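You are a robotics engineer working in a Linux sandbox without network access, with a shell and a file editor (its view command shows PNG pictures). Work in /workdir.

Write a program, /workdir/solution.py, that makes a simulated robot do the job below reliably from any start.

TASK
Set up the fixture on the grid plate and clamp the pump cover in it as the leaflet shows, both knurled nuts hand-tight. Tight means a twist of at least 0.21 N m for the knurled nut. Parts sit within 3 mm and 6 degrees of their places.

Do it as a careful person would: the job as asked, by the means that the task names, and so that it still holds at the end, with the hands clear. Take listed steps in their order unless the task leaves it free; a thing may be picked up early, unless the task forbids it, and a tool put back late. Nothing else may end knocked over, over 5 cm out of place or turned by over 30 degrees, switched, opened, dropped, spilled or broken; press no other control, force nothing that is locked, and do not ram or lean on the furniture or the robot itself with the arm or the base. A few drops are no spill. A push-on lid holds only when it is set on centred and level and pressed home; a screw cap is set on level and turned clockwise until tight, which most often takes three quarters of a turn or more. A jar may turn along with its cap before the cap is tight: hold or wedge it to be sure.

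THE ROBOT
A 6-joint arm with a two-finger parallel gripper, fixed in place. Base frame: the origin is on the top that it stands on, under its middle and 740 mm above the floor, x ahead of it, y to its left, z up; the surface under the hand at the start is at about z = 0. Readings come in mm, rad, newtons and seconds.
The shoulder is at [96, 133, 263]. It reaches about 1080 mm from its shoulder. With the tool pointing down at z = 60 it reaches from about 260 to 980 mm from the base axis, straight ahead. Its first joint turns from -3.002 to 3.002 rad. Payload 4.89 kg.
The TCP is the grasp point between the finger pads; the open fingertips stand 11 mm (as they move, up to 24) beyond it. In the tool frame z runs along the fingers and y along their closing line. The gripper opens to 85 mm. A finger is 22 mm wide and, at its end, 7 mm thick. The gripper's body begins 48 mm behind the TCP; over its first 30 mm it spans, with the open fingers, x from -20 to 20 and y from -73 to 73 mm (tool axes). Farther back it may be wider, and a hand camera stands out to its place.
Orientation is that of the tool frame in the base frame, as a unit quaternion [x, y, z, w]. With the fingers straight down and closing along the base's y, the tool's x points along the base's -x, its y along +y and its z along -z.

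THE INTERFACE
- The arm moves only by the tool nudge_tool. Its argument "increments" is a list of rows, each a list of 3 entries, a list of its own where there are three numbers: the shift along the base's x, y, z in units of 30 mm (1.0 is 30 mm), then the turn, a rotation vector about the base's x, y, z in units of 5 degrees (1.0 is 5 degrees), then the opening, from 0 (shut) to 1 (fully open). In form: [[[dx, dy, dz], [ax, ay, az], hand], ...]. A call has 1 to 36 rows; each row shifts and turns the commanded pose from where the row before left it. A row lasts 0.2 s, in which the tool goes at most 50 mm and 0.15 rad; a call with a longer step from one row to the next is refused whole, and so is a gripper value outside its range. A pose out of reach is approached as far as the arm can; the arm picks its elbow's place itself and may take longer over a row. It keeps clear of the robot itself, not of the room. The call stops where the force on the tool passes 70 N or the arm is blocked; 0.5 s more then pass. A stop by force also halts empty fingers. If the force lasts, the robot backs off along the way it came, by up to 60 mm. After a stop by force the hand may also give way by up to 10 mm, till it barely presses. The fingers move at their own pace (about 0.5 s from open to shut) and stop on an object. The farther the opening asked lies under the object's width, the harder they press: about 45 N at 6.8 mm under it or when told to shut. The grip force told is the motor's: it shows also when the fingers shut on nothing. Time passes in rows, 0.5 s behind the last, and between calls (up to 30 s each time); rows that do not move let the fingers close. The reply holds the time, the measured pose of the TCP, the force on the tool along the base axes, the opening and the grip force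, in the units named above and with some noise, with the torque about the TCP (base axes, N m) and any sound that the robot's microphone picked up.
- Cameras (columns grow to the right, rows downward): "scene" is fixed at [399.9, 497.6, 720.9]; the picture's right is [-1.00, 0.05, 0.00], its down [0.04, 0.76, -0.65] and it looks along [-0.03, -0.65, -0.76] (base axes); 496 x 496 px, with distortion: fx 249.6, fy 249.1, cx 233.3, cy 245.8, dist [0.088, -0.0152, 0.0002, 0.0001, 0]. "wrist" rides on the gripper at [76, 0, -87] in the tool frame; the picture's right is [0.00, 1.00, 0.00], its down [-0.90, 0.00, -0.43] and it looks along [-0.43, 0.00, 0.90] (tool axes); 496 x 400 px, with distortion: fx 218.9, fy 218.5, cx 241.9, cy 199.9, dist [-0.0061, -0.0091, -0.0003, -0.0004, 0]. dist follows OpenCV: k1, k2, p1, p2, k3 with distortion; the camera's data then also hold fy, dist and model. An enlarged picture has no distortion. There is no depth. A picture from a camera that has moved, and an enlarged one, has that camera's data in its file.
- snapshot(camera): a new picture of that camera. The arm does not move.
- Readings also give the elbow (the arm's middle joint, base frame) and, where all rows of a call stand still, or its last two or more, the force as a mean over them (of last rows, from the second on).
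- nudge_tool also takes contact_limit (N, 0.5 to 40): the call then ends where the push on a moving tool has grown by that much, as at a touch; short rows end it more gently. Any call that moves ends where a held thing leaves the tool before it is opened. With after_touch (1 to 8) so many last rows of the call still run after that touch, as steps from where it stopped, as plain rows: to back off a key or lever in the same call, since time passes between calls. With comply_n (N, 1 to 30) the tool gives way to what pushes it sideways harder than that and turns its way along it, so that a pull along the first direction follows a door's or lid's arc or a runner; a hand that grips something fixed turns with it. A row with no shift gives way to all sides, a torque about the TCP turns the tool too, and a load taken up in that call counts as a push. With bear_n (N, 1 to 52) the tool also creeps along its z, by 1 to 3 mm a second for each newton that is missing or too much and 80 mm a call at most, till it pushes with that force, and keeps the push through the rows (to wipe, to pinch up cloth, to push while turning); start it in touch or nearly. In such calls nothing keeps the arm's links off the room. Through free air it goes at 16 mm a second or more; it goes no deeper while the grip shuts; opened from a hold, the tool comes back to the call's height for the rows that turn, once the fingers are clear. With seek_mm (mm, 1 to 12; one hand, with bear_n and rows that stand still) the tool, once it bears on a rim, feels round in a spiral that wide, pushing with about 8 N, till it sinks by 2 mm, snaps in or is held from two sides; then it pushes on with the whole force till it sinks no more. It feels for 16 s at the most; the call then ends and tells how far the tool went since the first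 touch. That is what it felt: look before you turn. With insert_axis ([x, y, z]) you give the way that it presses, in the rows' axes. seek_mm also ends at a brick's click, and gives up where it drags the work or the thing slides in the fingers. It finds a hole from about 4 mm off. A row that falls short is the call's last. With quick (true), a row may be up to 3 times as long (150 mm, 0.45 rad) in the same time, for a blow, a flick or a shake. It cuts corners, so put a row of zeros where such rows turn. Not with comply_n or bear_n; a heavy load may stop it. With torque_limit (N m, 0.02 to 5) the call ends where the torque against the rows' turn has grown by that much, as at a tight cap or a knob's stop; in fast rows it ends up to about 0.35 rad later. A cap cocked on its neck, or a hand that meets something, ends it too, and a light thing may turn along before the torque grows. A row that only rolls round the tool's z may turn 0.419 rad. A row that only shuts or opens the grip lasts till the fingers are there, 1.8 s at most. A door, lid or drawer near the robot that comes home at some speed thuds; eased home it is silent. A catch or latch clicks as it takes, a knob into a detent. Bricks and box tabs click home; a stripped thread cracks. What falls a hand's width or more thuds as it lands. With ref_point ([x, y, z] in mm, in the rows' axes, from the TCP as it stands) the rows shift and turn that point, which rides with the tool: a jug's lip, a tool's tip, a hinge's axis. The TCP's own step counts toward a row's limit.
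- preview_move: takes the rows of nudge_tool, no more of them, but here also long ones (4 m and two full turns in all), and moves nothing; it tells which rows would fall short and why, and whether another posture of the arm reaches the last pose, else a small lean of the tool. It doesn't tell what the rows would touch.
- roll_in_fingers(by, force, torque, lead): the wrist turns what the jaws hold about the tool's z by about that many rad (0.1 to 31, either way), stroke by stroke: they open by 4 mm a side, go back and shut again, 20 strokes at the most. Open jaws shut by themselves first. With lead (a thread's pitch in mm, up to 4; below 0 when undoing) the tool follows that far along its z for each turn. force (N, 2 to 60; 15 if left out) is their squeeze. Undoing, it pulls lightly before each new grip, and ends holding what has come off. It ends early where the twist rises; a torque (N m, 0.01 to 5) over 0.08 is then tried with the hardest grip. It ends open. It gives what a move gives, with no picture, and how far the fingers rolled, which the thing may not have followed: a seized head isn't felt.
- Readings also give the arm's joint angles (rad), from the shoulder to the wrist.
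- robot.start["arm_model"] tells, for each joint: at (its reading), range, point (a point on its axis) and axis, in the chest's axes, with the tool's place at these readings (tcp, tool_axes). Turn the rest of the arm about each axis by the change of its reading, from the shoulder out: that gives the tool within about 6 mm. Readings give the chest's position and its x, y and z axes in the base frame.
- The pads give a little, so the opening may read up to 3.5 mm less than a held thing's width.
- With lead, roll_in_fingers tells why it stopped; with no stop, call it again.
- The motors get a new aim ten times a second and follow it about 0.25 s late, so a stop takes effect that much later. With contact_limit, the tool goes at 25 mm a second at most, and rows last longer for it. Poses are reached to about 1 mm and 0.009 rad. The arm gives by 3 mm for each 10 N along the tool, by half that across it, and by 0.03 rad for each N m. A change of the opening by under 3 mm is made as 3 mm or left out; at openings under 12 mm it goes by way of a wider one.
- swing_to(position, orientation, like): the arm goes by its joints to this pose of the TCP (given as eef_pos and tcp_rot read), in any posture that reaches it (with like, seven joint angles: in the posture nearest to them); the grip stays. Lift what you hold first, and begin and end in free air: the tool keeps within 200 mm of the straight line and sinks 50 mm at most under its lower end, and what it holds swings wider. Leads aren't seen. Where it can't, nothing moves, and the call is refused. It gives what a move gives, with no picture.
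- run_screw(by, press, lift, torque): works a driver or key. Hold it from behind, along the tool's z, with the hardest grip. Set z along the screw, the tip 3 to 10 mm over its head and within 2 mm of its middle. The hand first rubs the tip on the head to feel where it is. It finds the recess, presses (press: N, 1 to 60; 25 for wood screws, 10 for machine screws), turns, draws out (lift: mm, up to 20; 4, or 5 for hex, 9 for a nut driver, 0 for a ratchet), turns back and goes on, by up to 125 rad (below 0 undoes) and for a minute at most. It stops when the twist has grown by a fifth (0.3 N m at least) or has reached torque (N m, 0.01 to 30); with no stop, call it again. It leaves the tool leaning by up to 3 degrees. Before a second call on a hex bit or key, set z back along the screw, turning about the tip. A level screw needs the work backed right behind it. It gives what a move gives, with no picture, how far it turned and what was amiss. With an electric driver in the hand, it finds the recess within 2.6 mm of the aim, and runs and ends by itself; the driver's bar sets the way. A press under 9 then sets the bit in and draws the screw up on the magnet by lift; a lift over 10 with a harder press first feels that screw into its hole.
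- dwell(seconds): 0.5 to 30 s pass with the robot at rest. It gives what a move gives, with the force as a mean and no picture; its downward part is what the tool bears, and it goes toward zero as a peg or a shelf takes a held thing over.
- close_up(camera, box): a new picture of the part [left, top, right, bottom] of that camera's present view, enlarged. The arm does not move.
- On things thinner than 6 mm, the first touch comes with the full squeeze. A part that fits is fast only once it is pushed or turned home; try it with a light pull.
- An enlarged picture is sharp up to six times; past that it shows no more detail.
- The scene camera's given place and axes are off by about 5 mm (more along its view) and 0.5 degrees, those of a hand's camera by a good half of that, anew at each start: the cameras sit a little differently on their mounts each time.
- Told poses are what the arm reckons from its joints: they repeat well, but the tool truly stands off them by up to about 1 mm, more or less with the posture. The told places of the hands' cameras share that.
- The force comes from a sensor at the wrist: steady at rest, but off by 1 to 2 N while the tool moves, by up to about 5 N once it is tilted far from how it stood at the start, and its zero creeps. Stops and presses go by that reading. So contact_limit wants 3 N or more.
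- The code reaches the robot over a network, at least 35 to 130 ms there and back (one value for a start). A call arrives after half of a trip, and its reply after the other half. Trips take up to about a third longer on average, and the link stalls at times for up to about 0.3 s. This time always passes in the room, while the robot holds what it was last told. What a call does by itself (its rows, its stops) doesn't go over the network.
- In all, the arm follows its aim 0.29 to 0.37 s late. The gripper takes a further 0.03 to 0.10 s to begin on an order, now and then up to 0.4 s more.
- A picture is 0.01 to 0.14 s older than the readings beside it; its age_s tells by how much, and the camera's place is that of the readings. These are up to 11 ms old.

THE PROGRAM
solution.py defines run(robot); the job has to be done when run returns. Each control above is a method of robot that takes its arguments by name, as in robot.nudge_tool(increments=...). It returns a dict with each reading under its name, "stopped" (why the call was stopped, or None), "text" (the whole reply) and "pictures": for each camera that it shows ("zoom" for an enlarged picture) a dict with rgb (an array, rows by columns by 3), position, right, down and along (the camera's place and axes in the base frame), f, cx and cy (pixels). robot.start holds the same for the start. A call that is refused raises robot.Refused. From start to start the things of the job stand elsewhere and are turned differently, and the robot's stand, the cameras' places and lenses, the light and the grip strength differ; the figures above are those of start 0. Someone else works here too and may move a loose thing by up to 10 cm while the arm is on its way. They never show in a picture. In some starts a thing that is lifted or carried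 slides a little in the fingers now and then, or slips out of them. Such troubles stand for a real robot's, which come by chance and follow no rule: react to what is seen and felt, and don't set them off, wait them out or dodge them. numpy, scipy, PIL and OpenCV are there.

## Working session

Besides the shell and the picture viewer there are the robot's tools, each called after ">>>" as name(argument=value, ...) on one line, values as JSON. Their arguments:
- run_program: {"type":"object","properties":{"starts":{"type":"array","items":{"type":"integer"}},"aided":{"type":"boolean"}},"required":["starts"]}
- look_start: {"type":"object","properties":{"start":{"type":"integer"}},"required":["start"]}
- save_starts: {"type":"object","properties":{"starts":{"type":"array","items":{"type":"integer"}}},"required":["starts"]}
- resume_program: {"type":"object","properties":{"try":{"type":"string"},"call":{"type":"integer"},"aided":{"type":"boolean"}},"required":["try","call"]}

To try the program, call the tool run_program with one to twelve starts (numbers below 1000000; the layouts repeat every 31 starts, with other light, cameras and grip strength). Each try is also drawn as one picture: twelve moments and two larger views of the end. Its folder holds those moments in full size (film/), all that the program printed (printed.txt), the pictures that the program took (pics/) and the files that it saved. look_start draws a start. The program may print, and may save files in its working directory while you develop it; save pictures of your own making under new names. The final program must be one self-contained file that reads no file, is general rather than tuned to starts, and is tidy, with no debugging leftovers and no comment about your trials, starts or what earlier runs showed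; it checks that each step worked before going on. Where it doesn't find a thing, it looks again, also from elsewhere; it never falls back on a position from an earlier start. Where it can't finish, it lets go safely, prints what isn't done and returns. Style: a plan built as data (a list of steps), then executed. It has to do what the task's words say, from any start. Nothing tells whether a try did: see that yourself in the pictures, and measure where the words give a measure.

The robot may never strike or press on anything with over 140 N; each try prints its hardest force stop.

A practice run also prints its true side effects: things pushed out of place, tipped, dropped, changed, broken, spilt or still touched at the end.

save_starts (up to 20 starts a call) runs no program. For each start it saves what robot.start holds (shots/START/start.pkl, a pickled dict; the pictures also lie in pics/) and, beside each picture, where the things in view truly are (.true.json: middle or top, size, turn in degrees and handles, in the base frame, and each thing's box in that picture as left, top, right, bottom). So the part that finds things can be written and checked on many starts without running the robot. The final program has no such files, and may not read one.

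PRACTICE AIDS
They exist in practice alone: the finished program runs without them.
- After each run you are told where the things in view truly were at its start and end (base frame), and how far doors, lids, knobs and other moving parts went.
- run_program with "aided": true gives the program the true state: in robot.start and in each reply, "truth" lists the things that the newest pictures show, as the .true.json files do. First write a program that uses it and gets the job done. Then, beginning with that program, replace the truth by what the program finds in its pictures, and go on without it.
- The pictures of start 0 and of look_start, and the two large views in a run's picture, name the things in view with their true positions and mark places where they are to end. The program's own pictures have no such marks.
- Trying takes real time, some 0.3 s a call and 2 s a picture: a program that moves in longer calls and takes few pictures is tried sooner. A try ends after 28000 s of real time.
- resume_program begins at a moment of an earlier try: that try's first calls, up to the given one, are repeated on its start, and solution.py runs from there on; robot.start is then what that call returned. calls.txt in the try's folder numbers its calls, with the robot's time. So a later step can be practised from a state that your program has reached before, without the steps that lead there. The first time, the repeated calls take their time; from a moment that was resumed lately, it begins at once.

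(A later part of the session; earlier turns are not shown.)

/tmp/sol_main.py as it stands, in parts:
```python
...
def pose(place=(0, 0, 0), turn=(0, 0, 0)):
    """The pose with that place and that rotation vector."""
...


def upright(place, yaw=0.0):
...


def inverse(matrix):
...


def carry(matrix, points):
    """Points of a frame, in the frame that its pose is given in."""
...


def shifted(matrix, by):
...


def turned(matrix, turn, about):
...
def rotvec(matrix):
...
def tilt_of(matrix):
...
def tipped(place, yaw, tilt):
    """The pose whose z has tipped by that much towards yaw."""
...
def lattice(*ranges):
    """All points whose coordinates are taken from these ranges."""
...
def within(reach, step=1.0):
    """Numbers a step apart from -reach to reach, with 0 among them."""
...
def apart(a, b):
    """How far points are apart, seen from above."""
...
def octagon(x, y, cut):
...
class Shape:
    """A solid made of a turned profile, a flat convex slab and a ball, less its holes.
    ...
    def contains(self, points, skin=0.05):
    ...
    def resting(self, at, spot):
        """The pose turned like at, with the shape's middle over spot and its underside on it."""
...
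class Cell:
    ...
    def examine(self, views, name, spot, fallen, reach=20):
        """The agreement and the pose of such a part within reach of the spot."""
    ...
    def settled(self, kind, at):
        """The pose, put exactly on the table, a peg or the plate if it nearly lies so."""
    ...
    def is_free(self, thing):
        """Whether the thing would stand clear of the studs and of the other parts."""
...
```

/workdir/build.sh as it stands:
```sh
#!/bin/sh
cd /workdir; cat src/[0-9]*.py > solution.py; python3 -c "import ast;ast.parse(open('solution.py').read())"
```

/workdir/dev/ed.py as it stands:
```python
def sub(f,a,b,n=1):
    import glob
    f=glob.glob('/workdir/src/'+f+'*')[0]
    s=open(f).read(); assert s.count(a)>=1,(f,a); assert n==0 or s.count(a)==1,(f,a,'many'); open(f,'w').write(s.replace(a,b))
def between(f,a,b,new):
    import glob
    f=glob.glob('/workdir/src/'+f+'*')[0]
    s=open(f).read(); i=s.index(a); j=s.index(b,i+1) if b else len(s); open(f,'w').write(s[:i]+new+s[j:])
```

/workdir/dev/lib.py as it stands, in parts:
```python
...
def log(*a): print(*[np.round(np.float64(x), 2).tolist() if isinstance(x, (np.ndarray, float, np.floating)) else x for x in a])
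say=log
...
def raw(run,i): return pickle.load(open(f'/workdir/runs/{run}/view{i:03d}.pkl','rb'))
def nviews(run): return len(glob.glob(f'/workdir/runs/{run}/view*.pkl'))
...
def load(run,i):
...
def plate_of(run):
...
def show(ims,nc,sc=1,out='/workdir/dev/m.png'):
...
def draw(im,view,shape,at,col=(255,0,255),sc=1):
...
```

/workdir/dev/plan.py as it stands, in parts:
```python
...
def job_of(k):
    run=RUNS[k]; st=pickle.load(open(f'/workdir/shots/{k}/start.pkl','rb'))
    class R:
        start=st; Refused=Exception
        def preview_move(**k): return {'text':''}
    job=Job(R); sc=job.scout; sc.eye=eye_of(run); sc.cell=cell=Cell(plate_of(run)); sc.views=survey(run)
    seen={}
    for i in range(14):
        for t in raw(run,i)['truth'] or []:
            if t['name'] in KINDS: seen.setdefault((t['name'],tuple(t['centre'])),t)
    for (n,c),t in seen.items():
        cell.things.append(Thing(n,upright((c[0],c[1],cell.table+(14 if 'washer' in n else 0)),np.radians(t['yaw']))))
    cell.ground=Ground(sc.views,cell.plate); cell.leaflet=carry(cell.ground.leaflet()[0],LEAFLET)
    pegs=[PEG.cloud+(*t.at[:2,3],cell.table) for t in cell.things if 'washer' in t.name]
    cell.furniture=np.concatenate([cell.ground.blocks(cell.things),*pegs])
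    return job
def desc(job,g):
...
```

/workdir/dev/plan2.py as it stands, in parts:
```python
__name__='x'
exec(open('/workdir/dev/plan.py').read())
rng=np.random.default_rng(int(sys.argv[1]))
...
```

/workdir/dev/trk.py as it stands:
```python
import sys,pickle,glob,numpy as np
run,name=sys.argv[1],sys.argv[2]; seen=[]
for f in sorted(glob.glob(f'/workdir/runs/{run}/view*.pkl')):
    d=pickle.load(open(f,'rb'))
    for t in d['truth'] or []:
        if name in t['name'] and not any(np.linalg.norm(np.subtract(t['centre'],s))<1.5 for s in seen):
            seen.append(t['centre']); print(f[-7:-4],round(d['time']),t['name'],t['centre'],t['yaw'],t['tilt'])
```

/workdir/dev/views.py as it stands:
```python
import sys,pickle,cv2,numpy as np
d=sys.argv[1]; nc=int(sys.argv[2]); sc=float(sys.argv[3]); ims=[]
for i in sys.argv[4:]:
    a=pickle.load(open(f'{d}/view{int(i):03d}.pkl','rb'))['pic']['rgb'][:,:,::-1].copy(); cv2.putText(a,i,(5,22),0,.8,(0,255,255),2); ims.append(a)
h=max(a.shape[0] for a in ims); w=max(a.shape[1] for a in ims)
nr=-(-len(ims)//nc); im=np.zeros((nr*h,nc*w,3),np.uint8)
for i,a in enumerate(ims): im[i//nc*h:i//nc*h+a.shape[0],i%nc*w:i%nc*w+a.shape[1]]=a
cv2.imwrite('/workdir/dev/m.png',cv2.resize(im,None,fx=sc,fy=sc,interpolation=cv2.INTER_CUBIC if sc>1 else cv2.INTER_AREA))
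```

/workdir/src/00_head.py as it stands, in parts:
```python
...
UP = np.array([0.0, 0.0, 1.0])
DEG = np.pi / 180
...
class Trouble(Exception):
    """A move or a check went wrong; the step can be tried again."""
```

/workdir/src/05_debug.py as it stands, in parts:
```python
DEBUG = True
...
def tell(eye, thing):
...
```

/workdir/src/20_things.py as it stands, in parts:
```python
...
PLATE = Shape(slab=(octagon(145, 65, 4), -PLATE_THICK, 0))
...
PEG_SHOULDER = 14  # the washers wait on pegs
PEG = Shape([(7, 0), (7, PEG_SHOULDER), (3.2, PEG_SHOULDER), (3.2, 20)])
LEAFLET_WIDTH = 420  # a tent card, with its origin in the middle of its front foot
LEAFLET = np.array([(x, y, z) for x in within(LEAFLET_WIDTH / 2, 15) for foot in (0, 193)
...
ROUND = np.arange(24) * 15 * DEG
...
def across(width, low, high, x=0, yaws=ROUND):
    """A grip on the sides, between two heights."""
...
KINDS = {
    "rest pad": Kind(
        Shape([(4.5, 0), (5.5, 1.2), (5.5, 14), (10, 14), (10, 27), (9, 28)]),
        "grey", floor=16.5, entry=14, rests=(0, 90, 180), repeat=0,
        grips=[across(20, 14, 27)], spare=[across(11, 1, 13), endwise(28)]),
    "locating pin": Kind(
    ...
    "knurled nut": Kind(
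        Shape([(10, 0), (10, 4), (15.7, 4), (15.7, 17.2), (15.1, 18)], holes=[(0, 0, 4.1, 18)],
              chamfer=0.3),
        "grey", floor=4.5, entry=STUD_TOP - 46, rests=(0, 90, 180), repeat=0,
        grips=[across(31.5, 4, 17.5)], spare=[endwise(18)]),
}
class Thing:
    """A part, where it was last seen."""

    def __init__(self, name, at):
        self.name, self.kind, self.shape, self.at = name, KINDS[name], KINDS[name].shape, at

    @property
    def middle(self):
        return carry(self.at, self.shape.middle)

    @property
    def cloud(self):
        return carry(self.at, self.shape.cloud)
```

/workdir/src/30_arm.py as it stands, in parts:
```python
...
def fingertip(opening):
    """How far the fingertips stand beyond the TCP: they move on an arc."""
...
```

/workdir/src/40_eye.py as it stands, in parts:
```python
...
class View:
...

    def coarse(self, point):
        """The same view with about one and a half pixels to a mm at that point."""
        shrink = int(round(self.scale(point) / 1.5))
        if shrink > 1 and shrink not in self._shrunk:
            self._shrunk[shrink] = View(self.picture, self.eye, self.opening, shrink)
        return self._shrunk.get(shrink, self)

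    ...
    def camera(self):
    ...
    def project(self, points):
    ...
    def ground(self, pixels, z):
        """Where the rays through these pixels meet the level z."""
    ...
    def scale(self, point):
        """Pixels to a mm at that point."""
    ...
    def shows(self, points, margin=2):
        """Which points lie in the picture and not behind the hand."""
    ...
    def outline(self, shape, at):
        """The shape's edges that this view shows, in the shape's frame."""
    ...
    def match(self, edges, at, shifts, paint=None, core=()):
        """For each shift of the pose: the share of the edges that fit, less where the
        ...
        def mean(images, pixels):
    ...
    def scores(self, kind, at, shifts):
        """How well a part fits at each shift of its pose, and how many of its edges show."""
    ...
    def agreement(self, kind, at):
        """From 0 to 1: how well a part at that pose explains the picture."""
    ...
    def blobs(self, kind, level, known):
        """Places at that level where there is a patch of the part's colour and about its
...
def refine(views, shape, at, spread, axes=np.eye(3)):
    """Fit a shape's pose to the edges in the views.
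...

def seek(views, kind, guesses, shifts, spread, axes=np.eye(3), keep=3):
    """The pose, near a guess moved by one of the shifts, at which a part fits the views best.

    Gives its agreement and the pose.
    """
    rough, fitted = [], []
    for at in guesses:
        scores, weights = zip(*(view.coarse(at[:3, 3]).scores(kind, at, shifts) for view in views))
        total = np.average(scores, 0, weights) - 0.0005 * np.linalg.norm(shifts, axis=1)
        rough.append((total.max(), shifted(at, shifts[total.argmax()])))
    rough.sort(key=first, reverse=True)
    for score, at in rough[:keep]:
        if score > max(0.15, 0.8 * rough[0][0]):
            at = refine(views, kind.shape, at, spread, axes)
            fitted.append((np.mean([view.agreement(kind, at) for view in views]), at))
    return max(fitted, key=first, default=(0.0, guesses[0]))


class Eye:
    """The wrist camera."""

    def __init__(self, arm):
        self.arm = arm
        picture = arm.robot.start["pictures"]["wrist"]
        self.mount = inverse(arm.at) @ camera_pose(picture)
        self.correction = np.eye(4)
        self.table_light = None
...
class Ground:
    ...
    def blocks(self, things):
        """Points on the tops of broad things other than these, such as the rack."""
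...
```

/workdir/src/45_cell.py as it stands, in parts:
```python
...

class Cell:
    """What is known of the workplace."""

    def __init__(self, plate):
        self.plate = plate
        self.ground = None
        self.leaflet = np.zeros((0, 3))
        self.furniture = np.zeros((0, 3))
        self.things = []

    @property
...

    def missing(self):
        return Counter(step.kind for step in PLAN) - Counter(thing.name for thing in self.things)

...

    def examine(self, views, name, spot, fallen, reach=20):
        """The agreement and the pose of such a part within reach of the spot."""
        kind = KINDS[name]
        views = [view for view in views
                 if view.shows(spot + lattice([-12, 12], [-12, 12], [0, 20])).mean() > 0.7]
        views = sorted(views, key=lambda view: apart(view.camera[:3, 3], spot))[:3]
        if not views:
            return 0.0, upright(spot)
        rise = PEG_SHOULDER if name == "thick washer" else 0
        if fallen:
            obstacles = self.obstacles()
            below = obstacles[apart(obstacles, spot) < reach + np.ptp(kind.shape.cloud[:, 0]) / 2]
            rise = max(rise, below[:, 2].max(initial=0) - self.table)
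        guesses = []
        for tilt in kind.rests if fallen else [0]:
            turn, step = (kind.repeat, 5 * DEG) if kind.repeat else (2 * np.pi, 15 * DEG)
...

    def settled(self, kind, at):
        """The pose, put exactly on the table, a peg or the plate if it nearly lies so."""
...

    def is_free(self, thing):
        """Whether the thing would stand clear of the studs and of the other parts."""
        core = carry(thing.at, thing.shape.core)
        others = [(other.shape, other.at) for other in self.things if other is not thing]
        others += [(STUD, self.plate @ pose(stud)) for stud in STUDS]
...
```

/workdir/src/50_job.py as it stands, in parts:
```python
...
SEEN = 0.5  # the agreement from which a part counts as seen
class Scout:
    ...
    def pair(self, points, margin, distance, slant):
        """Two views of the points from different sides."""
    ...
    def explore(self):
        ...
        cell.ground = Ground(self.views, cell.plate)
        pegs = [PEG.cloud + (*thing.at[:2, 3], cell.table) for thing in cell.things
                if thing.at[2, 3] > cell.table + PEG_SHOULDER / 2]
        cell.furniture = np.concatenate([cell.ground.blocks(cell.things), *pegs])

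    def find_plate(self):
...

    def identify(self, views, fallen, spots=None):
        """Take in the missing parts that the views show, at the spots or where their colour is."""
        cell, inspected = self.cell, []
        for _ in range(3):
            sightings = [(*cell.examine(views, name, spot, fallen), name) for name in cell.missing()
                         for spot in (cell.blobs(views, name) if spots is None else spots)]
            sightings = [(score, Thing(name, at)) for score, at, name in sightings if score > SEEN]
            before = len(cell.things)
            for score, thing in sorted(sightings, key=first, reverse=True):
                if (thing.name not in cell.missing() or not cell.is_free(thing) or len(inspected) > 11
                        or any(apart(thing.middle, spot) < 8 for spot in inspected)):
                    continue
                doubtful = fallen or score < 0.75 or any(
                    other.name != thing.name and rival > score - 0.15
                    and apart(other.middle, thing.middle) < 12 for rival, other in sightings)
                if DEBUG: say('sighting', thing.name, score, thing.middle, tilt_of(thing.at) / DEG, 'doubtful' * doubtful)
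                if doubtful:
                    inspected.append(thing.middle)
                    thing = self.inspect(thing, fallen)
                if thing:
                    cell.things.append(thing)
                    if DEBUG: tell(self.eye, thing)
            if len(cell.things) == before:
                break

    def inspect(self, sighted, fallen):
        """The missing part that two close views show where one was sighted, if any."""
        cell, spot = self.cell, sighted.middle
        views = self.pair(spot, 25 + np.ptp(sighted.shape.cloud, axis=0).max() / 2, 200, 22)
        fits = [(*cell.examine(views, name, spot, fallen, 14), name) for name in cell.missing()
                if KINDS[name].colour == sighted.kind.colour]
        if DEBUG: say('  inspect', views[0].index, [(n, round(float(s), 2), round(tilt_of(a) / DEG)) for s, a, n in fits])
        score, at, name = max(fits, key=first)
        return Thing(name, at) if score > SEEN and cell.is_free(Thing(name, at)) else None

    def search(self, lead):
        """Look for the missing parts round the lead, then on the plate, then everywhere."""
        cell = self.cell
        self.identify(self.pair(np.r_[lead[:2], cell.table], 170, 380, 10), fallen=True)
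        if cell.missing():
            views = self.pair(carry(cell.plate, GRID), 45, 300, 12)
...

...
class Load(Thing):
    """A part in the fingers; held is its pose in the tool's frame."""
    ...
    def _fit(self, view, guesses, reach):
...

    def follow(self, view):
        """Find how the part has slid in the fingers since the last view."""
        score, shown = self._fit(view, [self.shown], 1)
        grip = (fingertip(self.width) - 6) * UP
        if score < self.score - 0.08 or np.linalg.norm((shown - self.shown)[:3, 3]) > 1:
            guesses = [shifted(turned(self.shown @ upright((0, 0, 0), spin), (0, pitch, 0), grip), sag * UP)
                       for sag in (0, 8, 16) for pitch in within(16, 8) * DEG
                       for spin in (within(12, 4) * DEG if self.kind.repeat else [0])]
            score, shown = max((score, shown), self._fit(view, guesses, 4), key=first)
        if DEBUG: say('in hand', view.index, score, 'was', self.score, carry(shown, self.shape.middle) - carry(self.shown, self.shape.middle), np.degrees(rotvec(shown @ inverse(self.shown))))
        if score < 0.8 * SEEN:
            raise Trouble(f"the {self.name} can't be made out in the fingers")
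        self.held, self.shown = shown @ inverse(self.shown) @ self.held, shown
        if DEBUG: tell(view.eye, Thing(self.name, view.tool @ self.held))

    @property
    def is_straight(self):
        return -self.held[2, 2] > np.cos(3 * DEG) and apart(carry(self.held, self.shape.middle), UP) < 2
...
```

```bash
cd /workdir; sed -n 506,517p runs/014_start0/log.txt | cut -c1-170; grep -A4 "^grasp datum" runs/014_start0/log.txt | tail -0; grep "locate datum" runs/014_start0/log.txt; echo; awk '/=====/{n++} n>=1 && n<=5' runs/014_start1/log.txt | grep -v "^      \|^    truth" | cut -c1-170 | head -50
```

```text
===== datum ball (120, -40, -14) 827.5
grasp datum ball 31.4 lean 5.0 tip [-0.09, 0.15, 17.01] open 32.0 [507.99, 42.09, 7.56] 0.0
      >  832.8 [509.5, -14.0, 128.3] [0.4, -0.5, -0.5] 39.6  
      >  835.0 [696.0, 154.0, 104.5] [0.2, -1.0, -0.5] 32.4  
      >  835.9 [698.2, 152.8, 85.2] [0.6, -0.6, -0.7] 32.4  
locate datum ball 100 0.8 [0.56, -0.05, -0.02]
    truth [693.0, 152.0, 25.0] 22.0 0 err [-0.58, -0.09, -0.47] tilt 0.03
      > {'contact_limit': 6} 838.5 [694.6, 153.1, 41.3] [0.4, -0.4, -0.5] 32.4  
      >  839.8 [694.6, 153.1, 41.5] [0.3, -0.8, -0.5] 17.5  ['mean force: [0.37, -0.63, -0.36]']
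locate datum ball 101 0.29 [-1.66, 1.88, 0.01]
    truth [693.0, 153.0, 25.0] 22.0 0 err [-2.23, 0.77, -0.46] tilt 0.06
TROUBLE the fingers did not close on it
locate datum ball 100 0.8 [0.56, -0.05, -0.02]
locate datum ball 101 0.29 [-1.66, 1.88, 0.01]
locate datum ball 107 0.77 [0.12, -0.17, -0.08]
locate datum ball 108 0.27 [-1.75, 1.83, 0.01]
locate datum ball 114 0.77 [0.38, -0.2, -0.05]
locate datum ball 115 0.3 [-2.63, 1.94, 0.01]
locate datum ball 121 0.78 [0.54, 0.04, 0.01]
locate datum ball 122 0.74 [0.36, -1.47, -0.07]
locate datum ball 124 0.8 [0.27, 0.08, 0.01]
locate datum ball 125 0.77 [-0.59, 0.13, -0.01]

===== rest pad (-40, 40, -14) 91.6
grasp rest pad 38.72 lean 0.0 tip [-0.0, 0.0, 16.9] open 34.0 [309.64, -440.14, 7.76] 0.0
locate rest pad 25 0.0 [0.0, 0.0, 0.0]
===== rest pad (-40, 40, -14) 97.3
sighting rest pad 0.9 [358.66, -603.29, 8.57] 71.59 doubtful
  inspect 28 [('rest pad', 0.52, 90)]
grasp rest pad 38.63 lean 0.0 tip [0.0, 0.0, 16.9] open 34.0 [309.64, -440.14, 7.76] 0.0
locate rest pad 30 0.97 [-0.49, -0.85, 0.24]
locate rest pad 31 0.85 [-1.71, -0.62, 0.11]
in hand 32 0.84 was 0.85 [0.21, 0.05, -0.33] [-0.25, -0.05, 0.0]
depth [-0.13, 0.07, 0.57] end 0
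locate rest pad 33 0.89 [-0.13, -0.86, 0.08]
===== rest pad (40, -40, -14) 132.7
grasp rest pad 35.45 lean 0.0 tip [6.0, -0.0, 1.0] open 21.98 [577.62, -232.13, -0.24] 90.0
locate rest pad 34 0.31 [-0.76, -1.86, 0.0]
===== rest pad (40, -40, -14) 138.5
sighting rest pad 0.8 [351.19, -602.0, 9.48] 7.78 doubtful
  inspect 37 [('rest pad', 0.47, 90)]
sighting rest pad 0.71 [361.35, -632.4, 13.76] 0.0 doubtful
  inspect 39 [('rest pad', 0.39, 90)]
sighting rest pad 0.79 [353.38, -579.57, 37.21] 20.25 doubtful
  inspect 43 [('rest pad', 0.36, 87)]
sighting rest pad 0.58 [308.39, -399.94, 13.76] 180.0 doubtful
  inspect 45 [('rest pad', 0.32, 92)]
sighting rest pad 0.57 [388.69, -359.7, 13.76] 180.0 doubtful
  inspect 47 [('rest pad', 0.31, 180)]
sighting rest pad 0.57 [348.09, -359.45, 13.76] 180.0 doubtful
  inspect 49 [('rest pad', 0.33, 180)]
sighting rest pad 0.57 [389.2, -399.0, 13.76] 180.0 doubtful
  inspect 51 [('rest pad', 0.31, 180)]
sighting rest pad 0.56 [349.55, -399.09, 13.76] 180.0 doubtful
  inspect 53 [('rest pad', 0.31, 180)]
sighting rest pad 0.56 [310.04, -361.64, 12.53] 169.9 doubtful
  inspect 55 [('rest pad', 0.32, 92)]
sighting rest pad 0.56 [389.41, -439.67, 11.06] 177.79 doubtful
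  inspect 57 [('rest pad', 0.33, 89)]
sighting rest pad 0.56 [348.43, -439.7, 13.76] 180.0 doubtful
  inspect 59 [('rest pad', 0.31, 180)]
sighting rest pad 0.55 [349.41, -519.4, 13.76] 180.0 doubtful
  inspect 61 [('rest pad', 0.29, 180)]
sighting rest pad 0.55 [388.87, -321.83, 13.76] 180.0 doubtful
  inspect 63 [('rest pad', 0.32, 180)]
sighting rest pad 0.54 [310.08, -321.22, 13.76] 180.0 doubtful
  inspect 65 [('rest pad', 0.32, 180)]
sighting rest pad 0.86 [358.39, -602.78, 10.09] 73.31 doubtful
  inspect 78 [('rest pad', 0.5, 90)]
sighting rest pad 0.64 [424.65, -407.18, 12.24] 7.42 doubtful
  inspect 80 [('rest pad', 0.31, 3)]
sighting rest pad 0.57 [138.51, -631.04, 18.84] 92.13 doubtful
  inspect 82 [('rest pad', 0.41, 90)]
```

```bash
cd /workdir; python3 dev/trk.py 014_start1 "rest pad" | head; python3 dev/views.py runs/014_start0 3 0.7 100 101 122; cp dev/m.png /tmp/a.png; python3 dev/views.py runs/014_start1 3 0.7 26 28 29; python3 -c "
import cv2,numpy as np
cv2.imwrite('/workdir/dev/m.png',np.vstack([cv2.imread('/tmp/a.png'),cv2.imread('/workdir/dev/m.png')]))"
```

```text
000 5 rest pad [552.0, -580.0, 14.0] -74.0 0
000 5 rest pad [269.0, -590.0, 14.0] -72.0 0
025 97 rest pad [358.0, -603.0, 10.0] -89.0 72
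032 125 rest pad [311.0, -441.0, 46.0] -95.0 1
033 133 rest pad [310.0, -440.0, 22.0] -96.0 0
463 1678 rest pad [572.0, -231.0, 10.0] -43.0 90
466 1687 rest pad [390.0, -362.0, 45.0] 26.0 0
467 1693 rest pad [390.0, -360.0, 22.0] 27.0 0
```

View /workdir/dev/m.png

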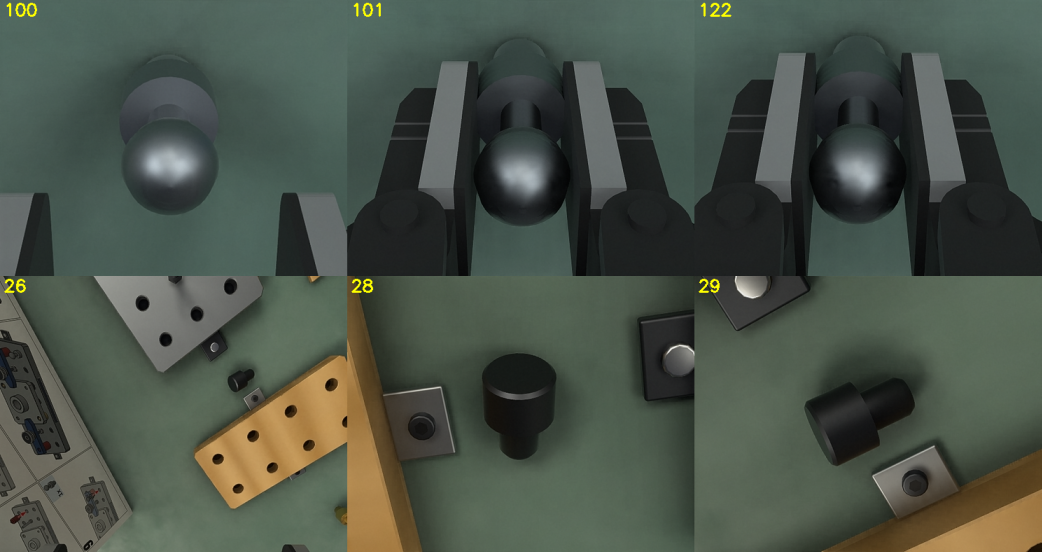

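```bash
cd /workdir; cat > dev/t4.py <<'E'
exec(open('/workdir/dev/lib.py').read())
run='014_start0'; k=KINDS['datum ball']
for i in (101,108,122):
    v=load(run,i); t=[t for t in v.truth if 'ball' in t['name']][0]; print(t['centre'])
    at=upright((t['centre'][0]-.6,t['centre'][1]-.1,-0.45)); c=v.coarse(at[:3,3])
    sh=lattice(within(4,.5),within(4,.5),[0])
    s,n=c.scores(k,at,sh); e=c.outline(k.shape,at); m=c.match(e,at,sh); m2=v.match(v.outline(k.shape,at),at,sh)
    print(i,n,s.max(),sh[s.argmax()],'edges only',m.max(),sh[m.argmax()],'fine',m2.max(),sh[m2.argmax()], 'at0',s[len(s)//2],m[len(s)//2])
    a=refine([v],k.shape,at,(2,2,.2,.003,.003,.05)); print(v.agreement(k,a),(a-at)[:3,3], v.scale(at[:3,3]), c.scale(at[:3,3]),v.grain,c.grain)
E
python3 dev/t4.py
```

```text
[693.0, 153.0, 25.0]
101 113 0.4406794 [-2.  1.  0.] edges only 0.4406794 [-2.  1.  0.] fine 0.5109407 [ 0.  -0.5  0. ] at0 0.40390885 0.40390885
0.738335361058309 [-0.08 -0.67 -0.08] 6.34069992968108 1.58517498242027 0.0058845244 0.011055868
[693.0, 152.0, 25.0]
108 116 0.44805986 [-2.5  2.   0. ] edges only 0.44805986 [-2.5  2.   0. ] fine 0.5040103 [0. 0. 0.] at0 0.408657 0.408657
0.711844604944966 [ 0.3  -0.1  -0.12] 6.290371731430485 1.5725929328576211 0.0058884276 0.010605817
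[693.0, 150.0, 25.0]
122 114 0.43367183 [-2.5  1.5  0. ] edges only 0.43367183 [-2.5  1.5  0. ] fine 0.50821036 [ 0.5 -0.5  0. ] at0 0.39316046 0.39316046
0.7449314173909962 [ 0.41 -0.19 -0.06] 6.398151217886752 1.599537804471688 0.0059446143 0.011329916
```

```bash
cd /workdir; sed -n 446,470p runs/014_start0/log.txt | cut -c1-170; grep -B9 -A7 seek_mm runs/014_start1/log.txt | cut -c1-330; grep -A1 "roll_in" runs/014_start0/log.txt | cut -c1-330 | head -6
```

```text
      >  616.5 [756.9, -133.9, 104.6] [0.5, -0.2, -0.9] 46.1  
      >  617.9 [755.8, -133.8, 54.1] [0.7, 0.1, -0.3] 46.1  
locate knurled nut 91 0.84 [0.04, -0.37, 0.3]
    truth [758.0, -134.0, 9.0] 139.0 0 err [-1.36, 0.07, -0.14] tilt 0.09
      > {'contact_limit': 6} 619.8 [756.8, -133.8, 27.6] [0.7, -0.4, -0.2] 46.1  
      >  621.8 [756.7, -133.7, 27.7] [0.6, -0.3, -0.1] 30.5  ['mean force: [0.62, -0.26, -0.14]']
locate knurled nut 92 0.74 [-0.05, 0.44, 0.06]
    truth [758.0, -133.0, 9.0] 140.0 0 err [-1.4, -0.48, -0.08] tilt 0.17
      >  623.0 [756.5, -133.8, 39.8] [0.3, -0.3, -1.7] 30.5  
      >  626.8 [507.3, -16.5, 126.5] [1.2, -0.2, -1.0] 30.5  
      >  627.7 [508.0, -16.7, 115.0] [0.9, -0.6, -1.2] 30.5  
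in hand 93 0.8 was 0.74 [-3.02, -0.09, 3.18] [0.07, -3.29, 0.0]
    truth [509.0, -16.0, 96.0] 152.0 0 err [-3.59, -2.04, -2.83] tilt 3.19
TROUBLE it has slid askew in the fingers
      >  628.9 [507.7, -16.4, 125.9] [0.4, -0.6, -1.9] 30.5  
      >  631.4 [597.5, 121.5, 50.7] [0.4, -0.5, -1.5] 30.5  
      > {'contact_limit': 5} 634.3 [597.8, 120.7, 28.2] [0.2, -0.2, -0.1] 30.5 stopped in row 12: the force on the tool changed by as much as was asked 
      >  635.4 [597.7, 120.7, 28.1] [0.5, -0.4, -0.6] 39.6  ['mean force: [0.48, -0.35, -0.39]']
      >  636.7 [596.4, 118.4, 54.8] [0.4, -0.4, -0.9] 39.6  
      >  637.8 [596.6, 118.4, 54.9] [0.5, -0.2, -1.3] 47.5  ['mean force: [0.63, -0.22, -1.1]']
      >  639.5 [596.2, 117.5, 105.0] [0.9, -0.7, -1.1] 47.5  
      >  643.1 [596.2, -74.8, 231.1] [0.6, -0.4, -0.7] 85.2  
locate pump cover 94 0.92 [-0.57, -0.33, -0.41]
    truth [565.0, -70.0, 53.0] -45.0 0 err [-1.16, -0.72, -1.02] tilt 0.26
locate thick washer 94 0.99 [-0.74, 0.43, -0.04]
      >  1891.6 [479.8, -536.2, 58.1] [-0.4, 0.6, 0.1] 21.7  
      >  1895.1 [350.9, -321.4, 123.9] [-0.6, 0.5, 0.1] 21.7  
      >  1896.0 [350.2, -320.9, 112.1] [-0.7, 0.9, 0.9] 21.7  
in hand 502 0.87 was 0.86 [-0.2, -0.03, 0.29] [-0.07, -0.08, -0.0]
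    truth [350.0, -320.0, 90.0] 66.0 0 err [-1.04, -1.09, -0.4] tilt 0.26
      >  1896.9 [350.5, -321.2, 106.0] [-0.4, 0.6, 0.8] 21.7  
      >  1897.8 [351.4, -320.8, 104.6] [-1.0, 0.8, 0.5] 21.7  
      >  1898.6 [351.6, -320.9, 105.9] [-0.8, 0.5, 0.4] 21.7  
      > {'contact_limit': 8} 1900.3 [350.7, -321.3, 100.3] [-0.9, 0.9, 0.4] 21.7 stopped in row 6: the force on the tool changed by as much as was asked 
      > {'bear_n': 12, 'seek_mm': 4, 'insert_axis': [0, 0, -1]} 1907.9 [349.3, -321.4, 86.7] [0.8, 0.4, 0.9] 21.7 stopped in row 2: it sank and bears again, or is held from two sides ['mean force: [-0.71, 1.93, 7.28]', 'the tool went since the first touch: [-1.2, -0.2, -0.4]']
depth [-1.64, -0.4, -0.72] end 0
      >  1909.0 [349.3, -321.3, 86.7] [-0.3, 0.4, 0.5] 30.4  ['mean force: [-0.22, 0.4, 0.74]']
      >  1910.0 [349.2, -321.4, 104.8] [-0.6, 0.9, -0.2] 30.4  
locate thick washer 503 0.88 [-0.69, -0.87, 0.14]
    truth [350.0, -320.0, 65.0] 64.0 0 err [-1.1, -1.0, -0.1] tilt 0.01
===== knurled nut (-80, 0, 46) 1910.0
grasp knurled nut 38.8 lean 0.0 tip [0.0, 0.0, 4.75] open 45.5 [349.65, -480.13, 67.76] 0.0
      roll_in_fingers {'by': 31, 'force': 20, 'torque': 0.35, 'lead': 1.25} 521.2 [622.3, -127.1, 100.1] [0.5, -0.8, -0.6] 48.0  ['mean force: [0.43, -0.67, -0.7]', 'fingers rolled: 19.373', 'strokes: 7']
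left 4.72
      roll_in_fingers {'by': 31, 'force': 20, 'torque': 0.35, 'lead': 1.25} 586.1 [621.9, -127.3, 96.5] [0.8, -0.4, -0.7] 48.0  ['mean force: [0.61, -0.17, -0.77]', 'fingers rolled: 15.708', 'strokes: 6']
left 1.13
      roll_in_fingers {'by': 31, 'force': 20, 'torque': 0.35, 'lead': 1.25} 611.6 [622.3, -127.2, 95.6] [0.4, -0.6, -0.6] 48.0 the twist at the wrist rose to the torque asked for ['mean force: [0.44, -0.5, -0.52]', 'fingers rolled: 2.217', 'strokes: 3']
left 0.23
```

```bash
cd /workdir; cat > dev/t5.py <<'E'
exec(open('/workdir/dev/lib.py').read())
run='014_start0'; k=KINDS['knurled nut']
v0,v1=load(run,92),load(run,93)
at=upright((756.6,-133.48,-0.08),0); L=Load(Thing('knurled nut',at),31.5,v0)
print(L.score,(L.shown-L.held)[:3,3]); s,sh=L._fit(v1,[L.shown],1); print(s,(sh-L.shown)[:3,3], v1.agreement(k,v1.tool@L.shown))
ims=[]
L0=L.shown.copy(); L.follow(v1)
for v,h in ((v0,L0),(v1,L0),(v1,L.shown)):
    im=np.clip((v.rgb/255)**.55*255,0,255).astype(np.uint8).copy(); draw(im,v,k.shape,v.tool@h); ims.append(im[30:350,70:430])
show(ims,3,1.2)
E
python3 dev/t5.py
```

```text
0.7321692918923602 [-0.45  0.    0.38]
0.7317329889101831 [-1.72  0.06  1.83] 0.7631071748511232
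in hand 93 0.8 was 0.73 [-1.65, 0.02, 1.53] [-0.13, -2.09, -0.0]
```

View /workdir/dev/m.png

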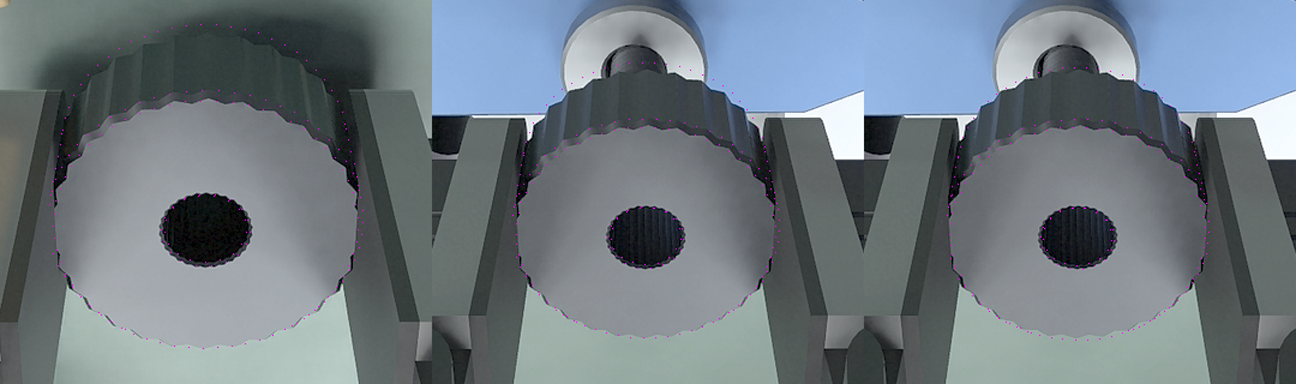

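```bash
cd /workdir; cat > dev/t6.py <<'E'
exec(open('/workdir/dev/lib.py').read())
import re
V=[]
for run in ('014_start0','014_start1'):
    for l in open(f'/workdir/runs/{run}/log.txt'):
        m=re.match(r'locate knurled nut (\d+) ([\d.]+)',l)
        if m:
            v=load(run,int(m[1]))
            ts=[t for t in v.truth if 'nut' in t['name'] and t['centre'][2]<12 and apart(t['centre'],v.tool[:3,3])<10]
            if ts: V.append((v,upright((*ts[0]['centre'][:2],plate_of(run)[2,3]-22))))
print(len(V))
def score(p):
    r,zl,rt,ch,rh,c2=p
    sh=Shape([(10,0),(10,zl),(r,zl),(r,18-ch),(rt,18)],holes=[(0,0,rh,18)],chamfer=c2); k=KINDS['knurled nut']._replace(shape=sh); out=[]
    for v,at in V:
        s,a=seek([v],k,[at],lattice(within(3,.5),within(3,.5),[0]),(2,2,.2,.003,.003,.05)); out.append(s)
    return np.mean(out)
p=np.array([15.7,4,15.1,.8,4.1,.3]); best=score(p); print(best)
for it in range(3):
    for i,st in enumerate([.2,.7,.15,.3,.1,.15]):
        for sg in (1,-1):
            while True:
                q=p.copy(); q[i]+=sg*st/(1+it*.5)
                s=score(q) if q[3]>.1 and q[5]>.05 else 0
                if s>best+.001: best,p=s,q
                else: break
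    print(best,p)
run='010_start6'; ims=[]
for i in range(nviews(run)-1,0,-1):
    d=raw(run,i); t=[t for t in d['truth'] or [] if 'nut' in t['name'] and 60<t['tilt']<120]
    if t:
        v=load(run,i); c=np.array(t[0]['centre'],float)
        if v.scale(c)>3 and v.shows(c):
            u=v.project(c); n=int(30*v.scale(c)); ims.append(cv2.resize(np.clip((cv2.getRectSubPix(v.rgb,(2*n,2*n),tuple(u.tolist()))/255)**.5*255,0,255),(360,360)))
    if len(ims)>2: break
if ims: show(ims,3)
print(len(ims))
E
python3 dev/t6.py
```

```text
11
0.8184004751528725
0.8654735727972852 [15.7  6.1 15.1  0.8  4.2  0.3]
0.8699202289225632 [15.7   6.1  15.2   0.8   4.27  0.3 ]
0.8770677174556476 [15.8   6.45 15.2   0.8   4.27  0.3 ]
0
```

```bash
cd /workdir; python3 - <<'E'
exec(open('dev/ed.py').read())
sub('20','''Shape([(10, 0), (10, 4), (15.7, 4), (15.7, 17.2), (15.1, 18)], holes=[(0, 0, 4.1, 18)],''','''Shape([(10, 0), (10, 6.2), (15.8, 6.2), (15.8, 17.2), (15.2, 18)], holes=[(0, 0, 4.25, 18)],''')
sub('20','across(31.5, 4, 17.5)','across(31.5, 6, 17.5)')
sub('20','''"grey", floor=16.5, entry=14, rests=(0, 90, 180), repeat=0,''','''"grey", floor=16.5, entry=14, rests=(0, 90, 180, 72), repeat=0,''')
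sub('20','''LEAFLET_WIDTH =''','''STRIP = Shape(slab=(octagon(54, 15, 1), 0, 5))  # it carries the two pegs
LEAFLET_WIDTH =''')
sub('40','''    def coarse(self, point):
        """The same view with about one and a half pixels to a mm at that point."""
        shrink = int(round(self.scale(point) / 1.5))
''','''    def coarse(self, point, density=1.5):
        """The same view with about so many pixels to a mm at that point."""
        shrink = int(round(self.scale(point) / density))
''')
between('40','def seek(views','class Eye:','''def seek(views, kind, guesses, shifts, spread, axes=np.eye(3), density=3.0):
    """The pose, near a guess moved by one of the shifts, at which a part fits the views best.

    Gives its agreement and the pose.
    """
    rough, fitted = [], []
    for at in guesses:
        scores, weights = zip(*(view.coarse(at[:3, 3], density).scores(kind, at, shifts)
                                for view in views))
        total = np.average(scores, 0, weights) - 0.0005 * np.linalg.norm(shifts, axis=1)
        for _ in range(1 + (len(guesses) < 4)):
            rough.append((total.max(), shifted(at, shifts[total.argmax()])))
            total[np.linalg.norm(shifts - shifts[total.argmax()], axis=1) < 2] = 0
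    rough.sort(key=first, reverse=True)
    for score, at in rough[:3]:
        if score > max(0.15, 0.8 * rough[0][0]):
            at = refine(views, kind.shape, at, spread, axes)
            fitted.append((np.mean([view.agreement(kind, at) for view in views]), at))
    return max(fitted, key=first, default=(0.0, guesses[0]))


''')
between('45','    def examine(self','    def settled(','''    def examine(self, views, name, spot, tilts, reach=20):
        """The agreement and the pose of such a part within reach of the spot.

        tilts: those to start from, in degrees; with only one, it is taken to stand as laid out.
        """
        kind, fallen = KINDS[name], len(tilts) > 1
        views = [view for view in views
                 if view.shows(spot + lattice([-12, 12], [-12, 12], [0, 20])).mean() > 0.7]
        views = sorted(views, key=lambda view: apart(view.camera[:3, 3], spot))[:3]
        if not views:
            return 0.0, upright(spot)
        rise = PEG_SHOULDER if name == "thick washer" else 0
        if fallen:
            obstacles = self.obstacles()
            below = obstacles[apart(obstacles, spot) < reach + np.ptp(kind.shape.cloud[:, 0]) / 2]
            rise = max(rise, below[:, 2].max(initial=0) - self.table)
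        guesses = []
        for level in np.arange(0, rise + 1, 25) + min(rise / 2, 12):
            guesses += [kind.shape.resting(turn, np.r_[spot[:2], self.table + level])
                        for tilt in set(tilts) for turn in attitudes(kind, tilt)]
        shifts = lattice(within(reach), within(reach), within(min(rise / 2, 12), 1.75))
        sway = 0.2 if fallen else 0.004
        spread = (2, 2, 2 if rise or fallen else 0.3, sway, sway, 0.1)
        score, at = seek(views, kind, guesses, shifts, spread, density=1.5)
        return score, self.settled(kind, at)

''')
sub('45','''

class Cell:''','''
def attitudes(kind, tilt):
    """The turns, a step apart, that a part can have at that tilt in degrees."""
    if not kind.repeat:
        return [tipped((0, 0, 0), yaw, tilt * DEG) for yaw in (ROUND if tilt % 180 else [0])]
    sides = np.arange(4 if tilt else 1) * np.pi / 2
    return [tipped((0, 0, 0), yaw + side, tilt * DEG) @ upright((0, 0, 0), -side)
            for yaw in np.arange(0, kind.repeat, (10 if tilt else 5) * DEG) for side in sides]


class Cell:''')
sub('45','''        """Whether the thing would stand clear of the studs and of the other parts."""
        core = carry(thing.at, thing.shape.core)
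''','''        """Whether the thing would stand clear of the plate and of the other parts."""
        core = carry(thing.at, thing.shape.core)
        if PLATE.contains(carry(inverse(self.plate), core)).mean() > 0.4:
            return False
''')
sub('50','''        pegs = [PEG.cloud + (*thing.at[:2, 3], cell.table) for thing in cell.things
                if thing.at[2, 3] > cell.table + PEG_SHOULDER / 2]
        cell.furniture = np.concatenate([cell.ground.blocks(cell.things), *pegs])
''','''        cell.furnish()
''')
sub('45','''    def missing(self):''','''    def furnish(self):
        """Take in the rack, and the pegs under the washers with their strip."""
        pegs = [np.r_[thing.at[:2, 3], self.table] for thing in self.things
                if thing.at[2, 3] > self.table + PEG_SHOULDER / 2]
        clouds = [self.ground.blocks(self.things)] + [PEG.cloud + peg for peg in pegs]
        if len(pegs) == 2:
            strip = upright(np.mean(pegs, 0), np.arctan2(*(pegs[1] - pegs[0])[1::-1]))
            clouds.append(carry(strip, STRIP.cloud))
        self.furniture = np.concatenate(clouds)

    def missing(self):''')
between('50','    def identify(self','    def search(self','''    def identify(self, views, fallen, spots=None):
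        """Take in the missing parts that the views show, at the spots or where their colour is."""
        cell, inspected = self.cell, []
        while missing := cell.missing():
            sightings = []
            for name in missing:
                tilts = (0, *KINDS[name].rests) if fallen else (0,)
                for spot in cell.blobs(views, name) if spots is None else spots:
                    score, at = cell.examine(views, name, spot, tilts)
                    if score > SEEN:
                        sightings.append((score, Thing(name, at)))
            for score, thing in sorted(sightings, key=first, reverse=True):
                if (thing.name not in cell.missing() or not cell.is_free(thing) or len(inspected) > 5
                        or any(apart(thing.middle, spot) < 8 for spot in inspected)):
                    continue
                doubtful = fallen or score < 0.75 or any(
                    other.name != thing.name and rival > score - 0.15
                    and apart(other.middle, thing.middle) < 12 for rival, other in sightings)
                if DEBUG: say('sighting', thing.name, score, thing.middle, tilt_of(thing.at) / DEG, bool(doubtful))
                if doubtful:
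                    inspected.append(thing.middle)
                    thing = self.inspect(thing)
                if thing:
                    cell.things.append(thing)
                    if DEBUG: tell(self.eye, thing)
            if cell.missing() == missing:
                break

    def inspect(self, sighted):
        """The missing part that two close views show where one was sighted, if any."""
        cell, spot, fits = self.cell, sighted.middle, []
        views = self.pair(spot, 25 + np.ptp(sighted.shape.cloud, axis=0).max() / 2, 200, 22)
        names = [name for name in cell.missing() if KINDS[name].colour == sighted.kind.colour]
        for leaning in (False, True):
            for name in names:
                slants = (10, 22) if KINDS[name].repeat else range(18, 170, 18)
                tilts = slants if leaning else (0, *KINDS[name].rests)
                fits.append((*cell.examine(views, name, spot, tilts, 14), name))
            score, at, name = max(fits, key=first)
            if not 0.35 < score < 0.75:
                break
        if DEBUG: say('  inspect', views[0].index, [(n, round(float(s), 2), round(tilt_of(a) / DEG)) for s, a, n in fits])
        return Thing(name, at) if score > SEEN and cell.is_free(Thing(name, at)) else None

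''')
between('50','    def follow(self, view)','    @property\n    def is_straight','''    def follow(self, view):
        """Find how the part has slid in the fingers since the last view, if it has."""
        score, shown = view.agreement(self.kind, view.tool @ self.shown), self.shown
        if score < self.score - 0.08:
            grip = (fingertip(self.width) - 6) * UP
            guesses = [shifted(turned(shown @ upright((0, 0, 0), spin), (0, pitch, 0), grip), sag * UP)
                       for sag in (0, 8, 16) for pitch in within(16, 8) * DEG
                       for spin in (within(12, 4) * DEG if self.kind.repeat else [0])]
            fits = [(score + 0.05, shown), self._fit(view, [shown], 2), self._fit(view, guesses, 4)]
            score, shown = max(fits, key=lambda fit: fit[0] - 0.004 * np.linalg.norm(fit[1] - fits[0][1]))
        if DEBUG: say('in hand', view.index, score, 'was', self.score, carry(shown, self.shape.middle) - carry(self.shown, self.shape.middle), np.degrees(rotvec(shown @ inverse(self.shown))))
        if score < 0.8 * SEEN:
            raise Trouble(f"the {self.name} can't be made out in the fingers")
        self.held, self.shown = shown @ inverse(self.shown) @ self.held, shown
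        if DEBUG: tell(view.eye, Thing(self.name, view.tool @ self.held))

''')
s=open('dev/plan.py').read(); i=s.index('    pegs='); j=s.index('    return job'); open('dev/plan.py','w').write(s[:i]+'    cell.furnish()\n'+s[j:])
E
sh build.sh; cat > dev/t7.py <<'E'
exec(open('/workdir/dev/lib.py').read())
import time
run='014_start1'; cell=Cell(plate_of(run)); vs=[load(run,28),load(run,29)]
for tilts in ((0,0,90,180,72),range(18,170,18)):
    t0=time.time(); s,at=cell.examine(vs,'rest pad',np.array([358.66,-603.29,8.57]),tilts,14); print(s,tilt_of(at)/DEG,Thing('rest pad',at).middle,time.time()-t0)
run='014_start0'; k=KINDS['datum ball']
for i in (101,108,115):
    v=load(run,i); t=[t for t in v.truth if 'ball' in t['name']][0]
    at=upright((t['centre'][0]-.6,t['centre'][1]-.1,-0.45)); t0=time.time(); s,a=seek([v],k,[at],lattice(within(4,.5),within(4,.5),[0]),(2,2,.2,.003,.003,.05)); print(s,(a-at)[:3,3],time.time()-t0)
# earlier slides
run='010_start5'
v0,v1=load(run,30),load(run,31); print([(t['name'],t['centre'],t['yaw'],t['tilt']) for v in (v0,v1) for t in v.truth if 'cover' in t['name']])
t=[t for t in v0.truth if 'cover' in t['name']][0]; th=Thing('pump cover',upright(np.array(t['centre'])-17*UP,np.radians(t['yaw'])))
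s,th.at=seek([v0],th.kind,[th.at],lattice(within(3,.5),within(3,.5),[0]),(2,2,.2,.003,.003,.05)); L=Load(th,42,v0); t0=time.time(); L.follow(v1); print(time.time()-t0)
E
python3 dev/t7.py
```

```text
0.8727079985452949 72.0 [ 357.77 -603.04    9.27] 0.2515702247619629
0.8727079985452949 72.0 [ 357.77 -603.04    9.27] 0.7405076026916504
0.7378354220951133 [-0.09 -0.67 -0.08] 0.05173850059509277
0.711844604944966 [ 0.3  -0.1  -0.12] 0.04883551597595215
0.7429827933173253 [ 0.12  0.07 -0.16] 0.049836158752441406
[('pump cover', [343.0, 85.0, 37.0], 43.0, 0), ('pump cover', [601.0, -105.0, 73.0], -40.0, 1)]
in hand 31 0.87 was 0.85 [-0.91, -0.08, 1.55] [-0.15, 0.01, -4.47]
1.2169735431671143
```

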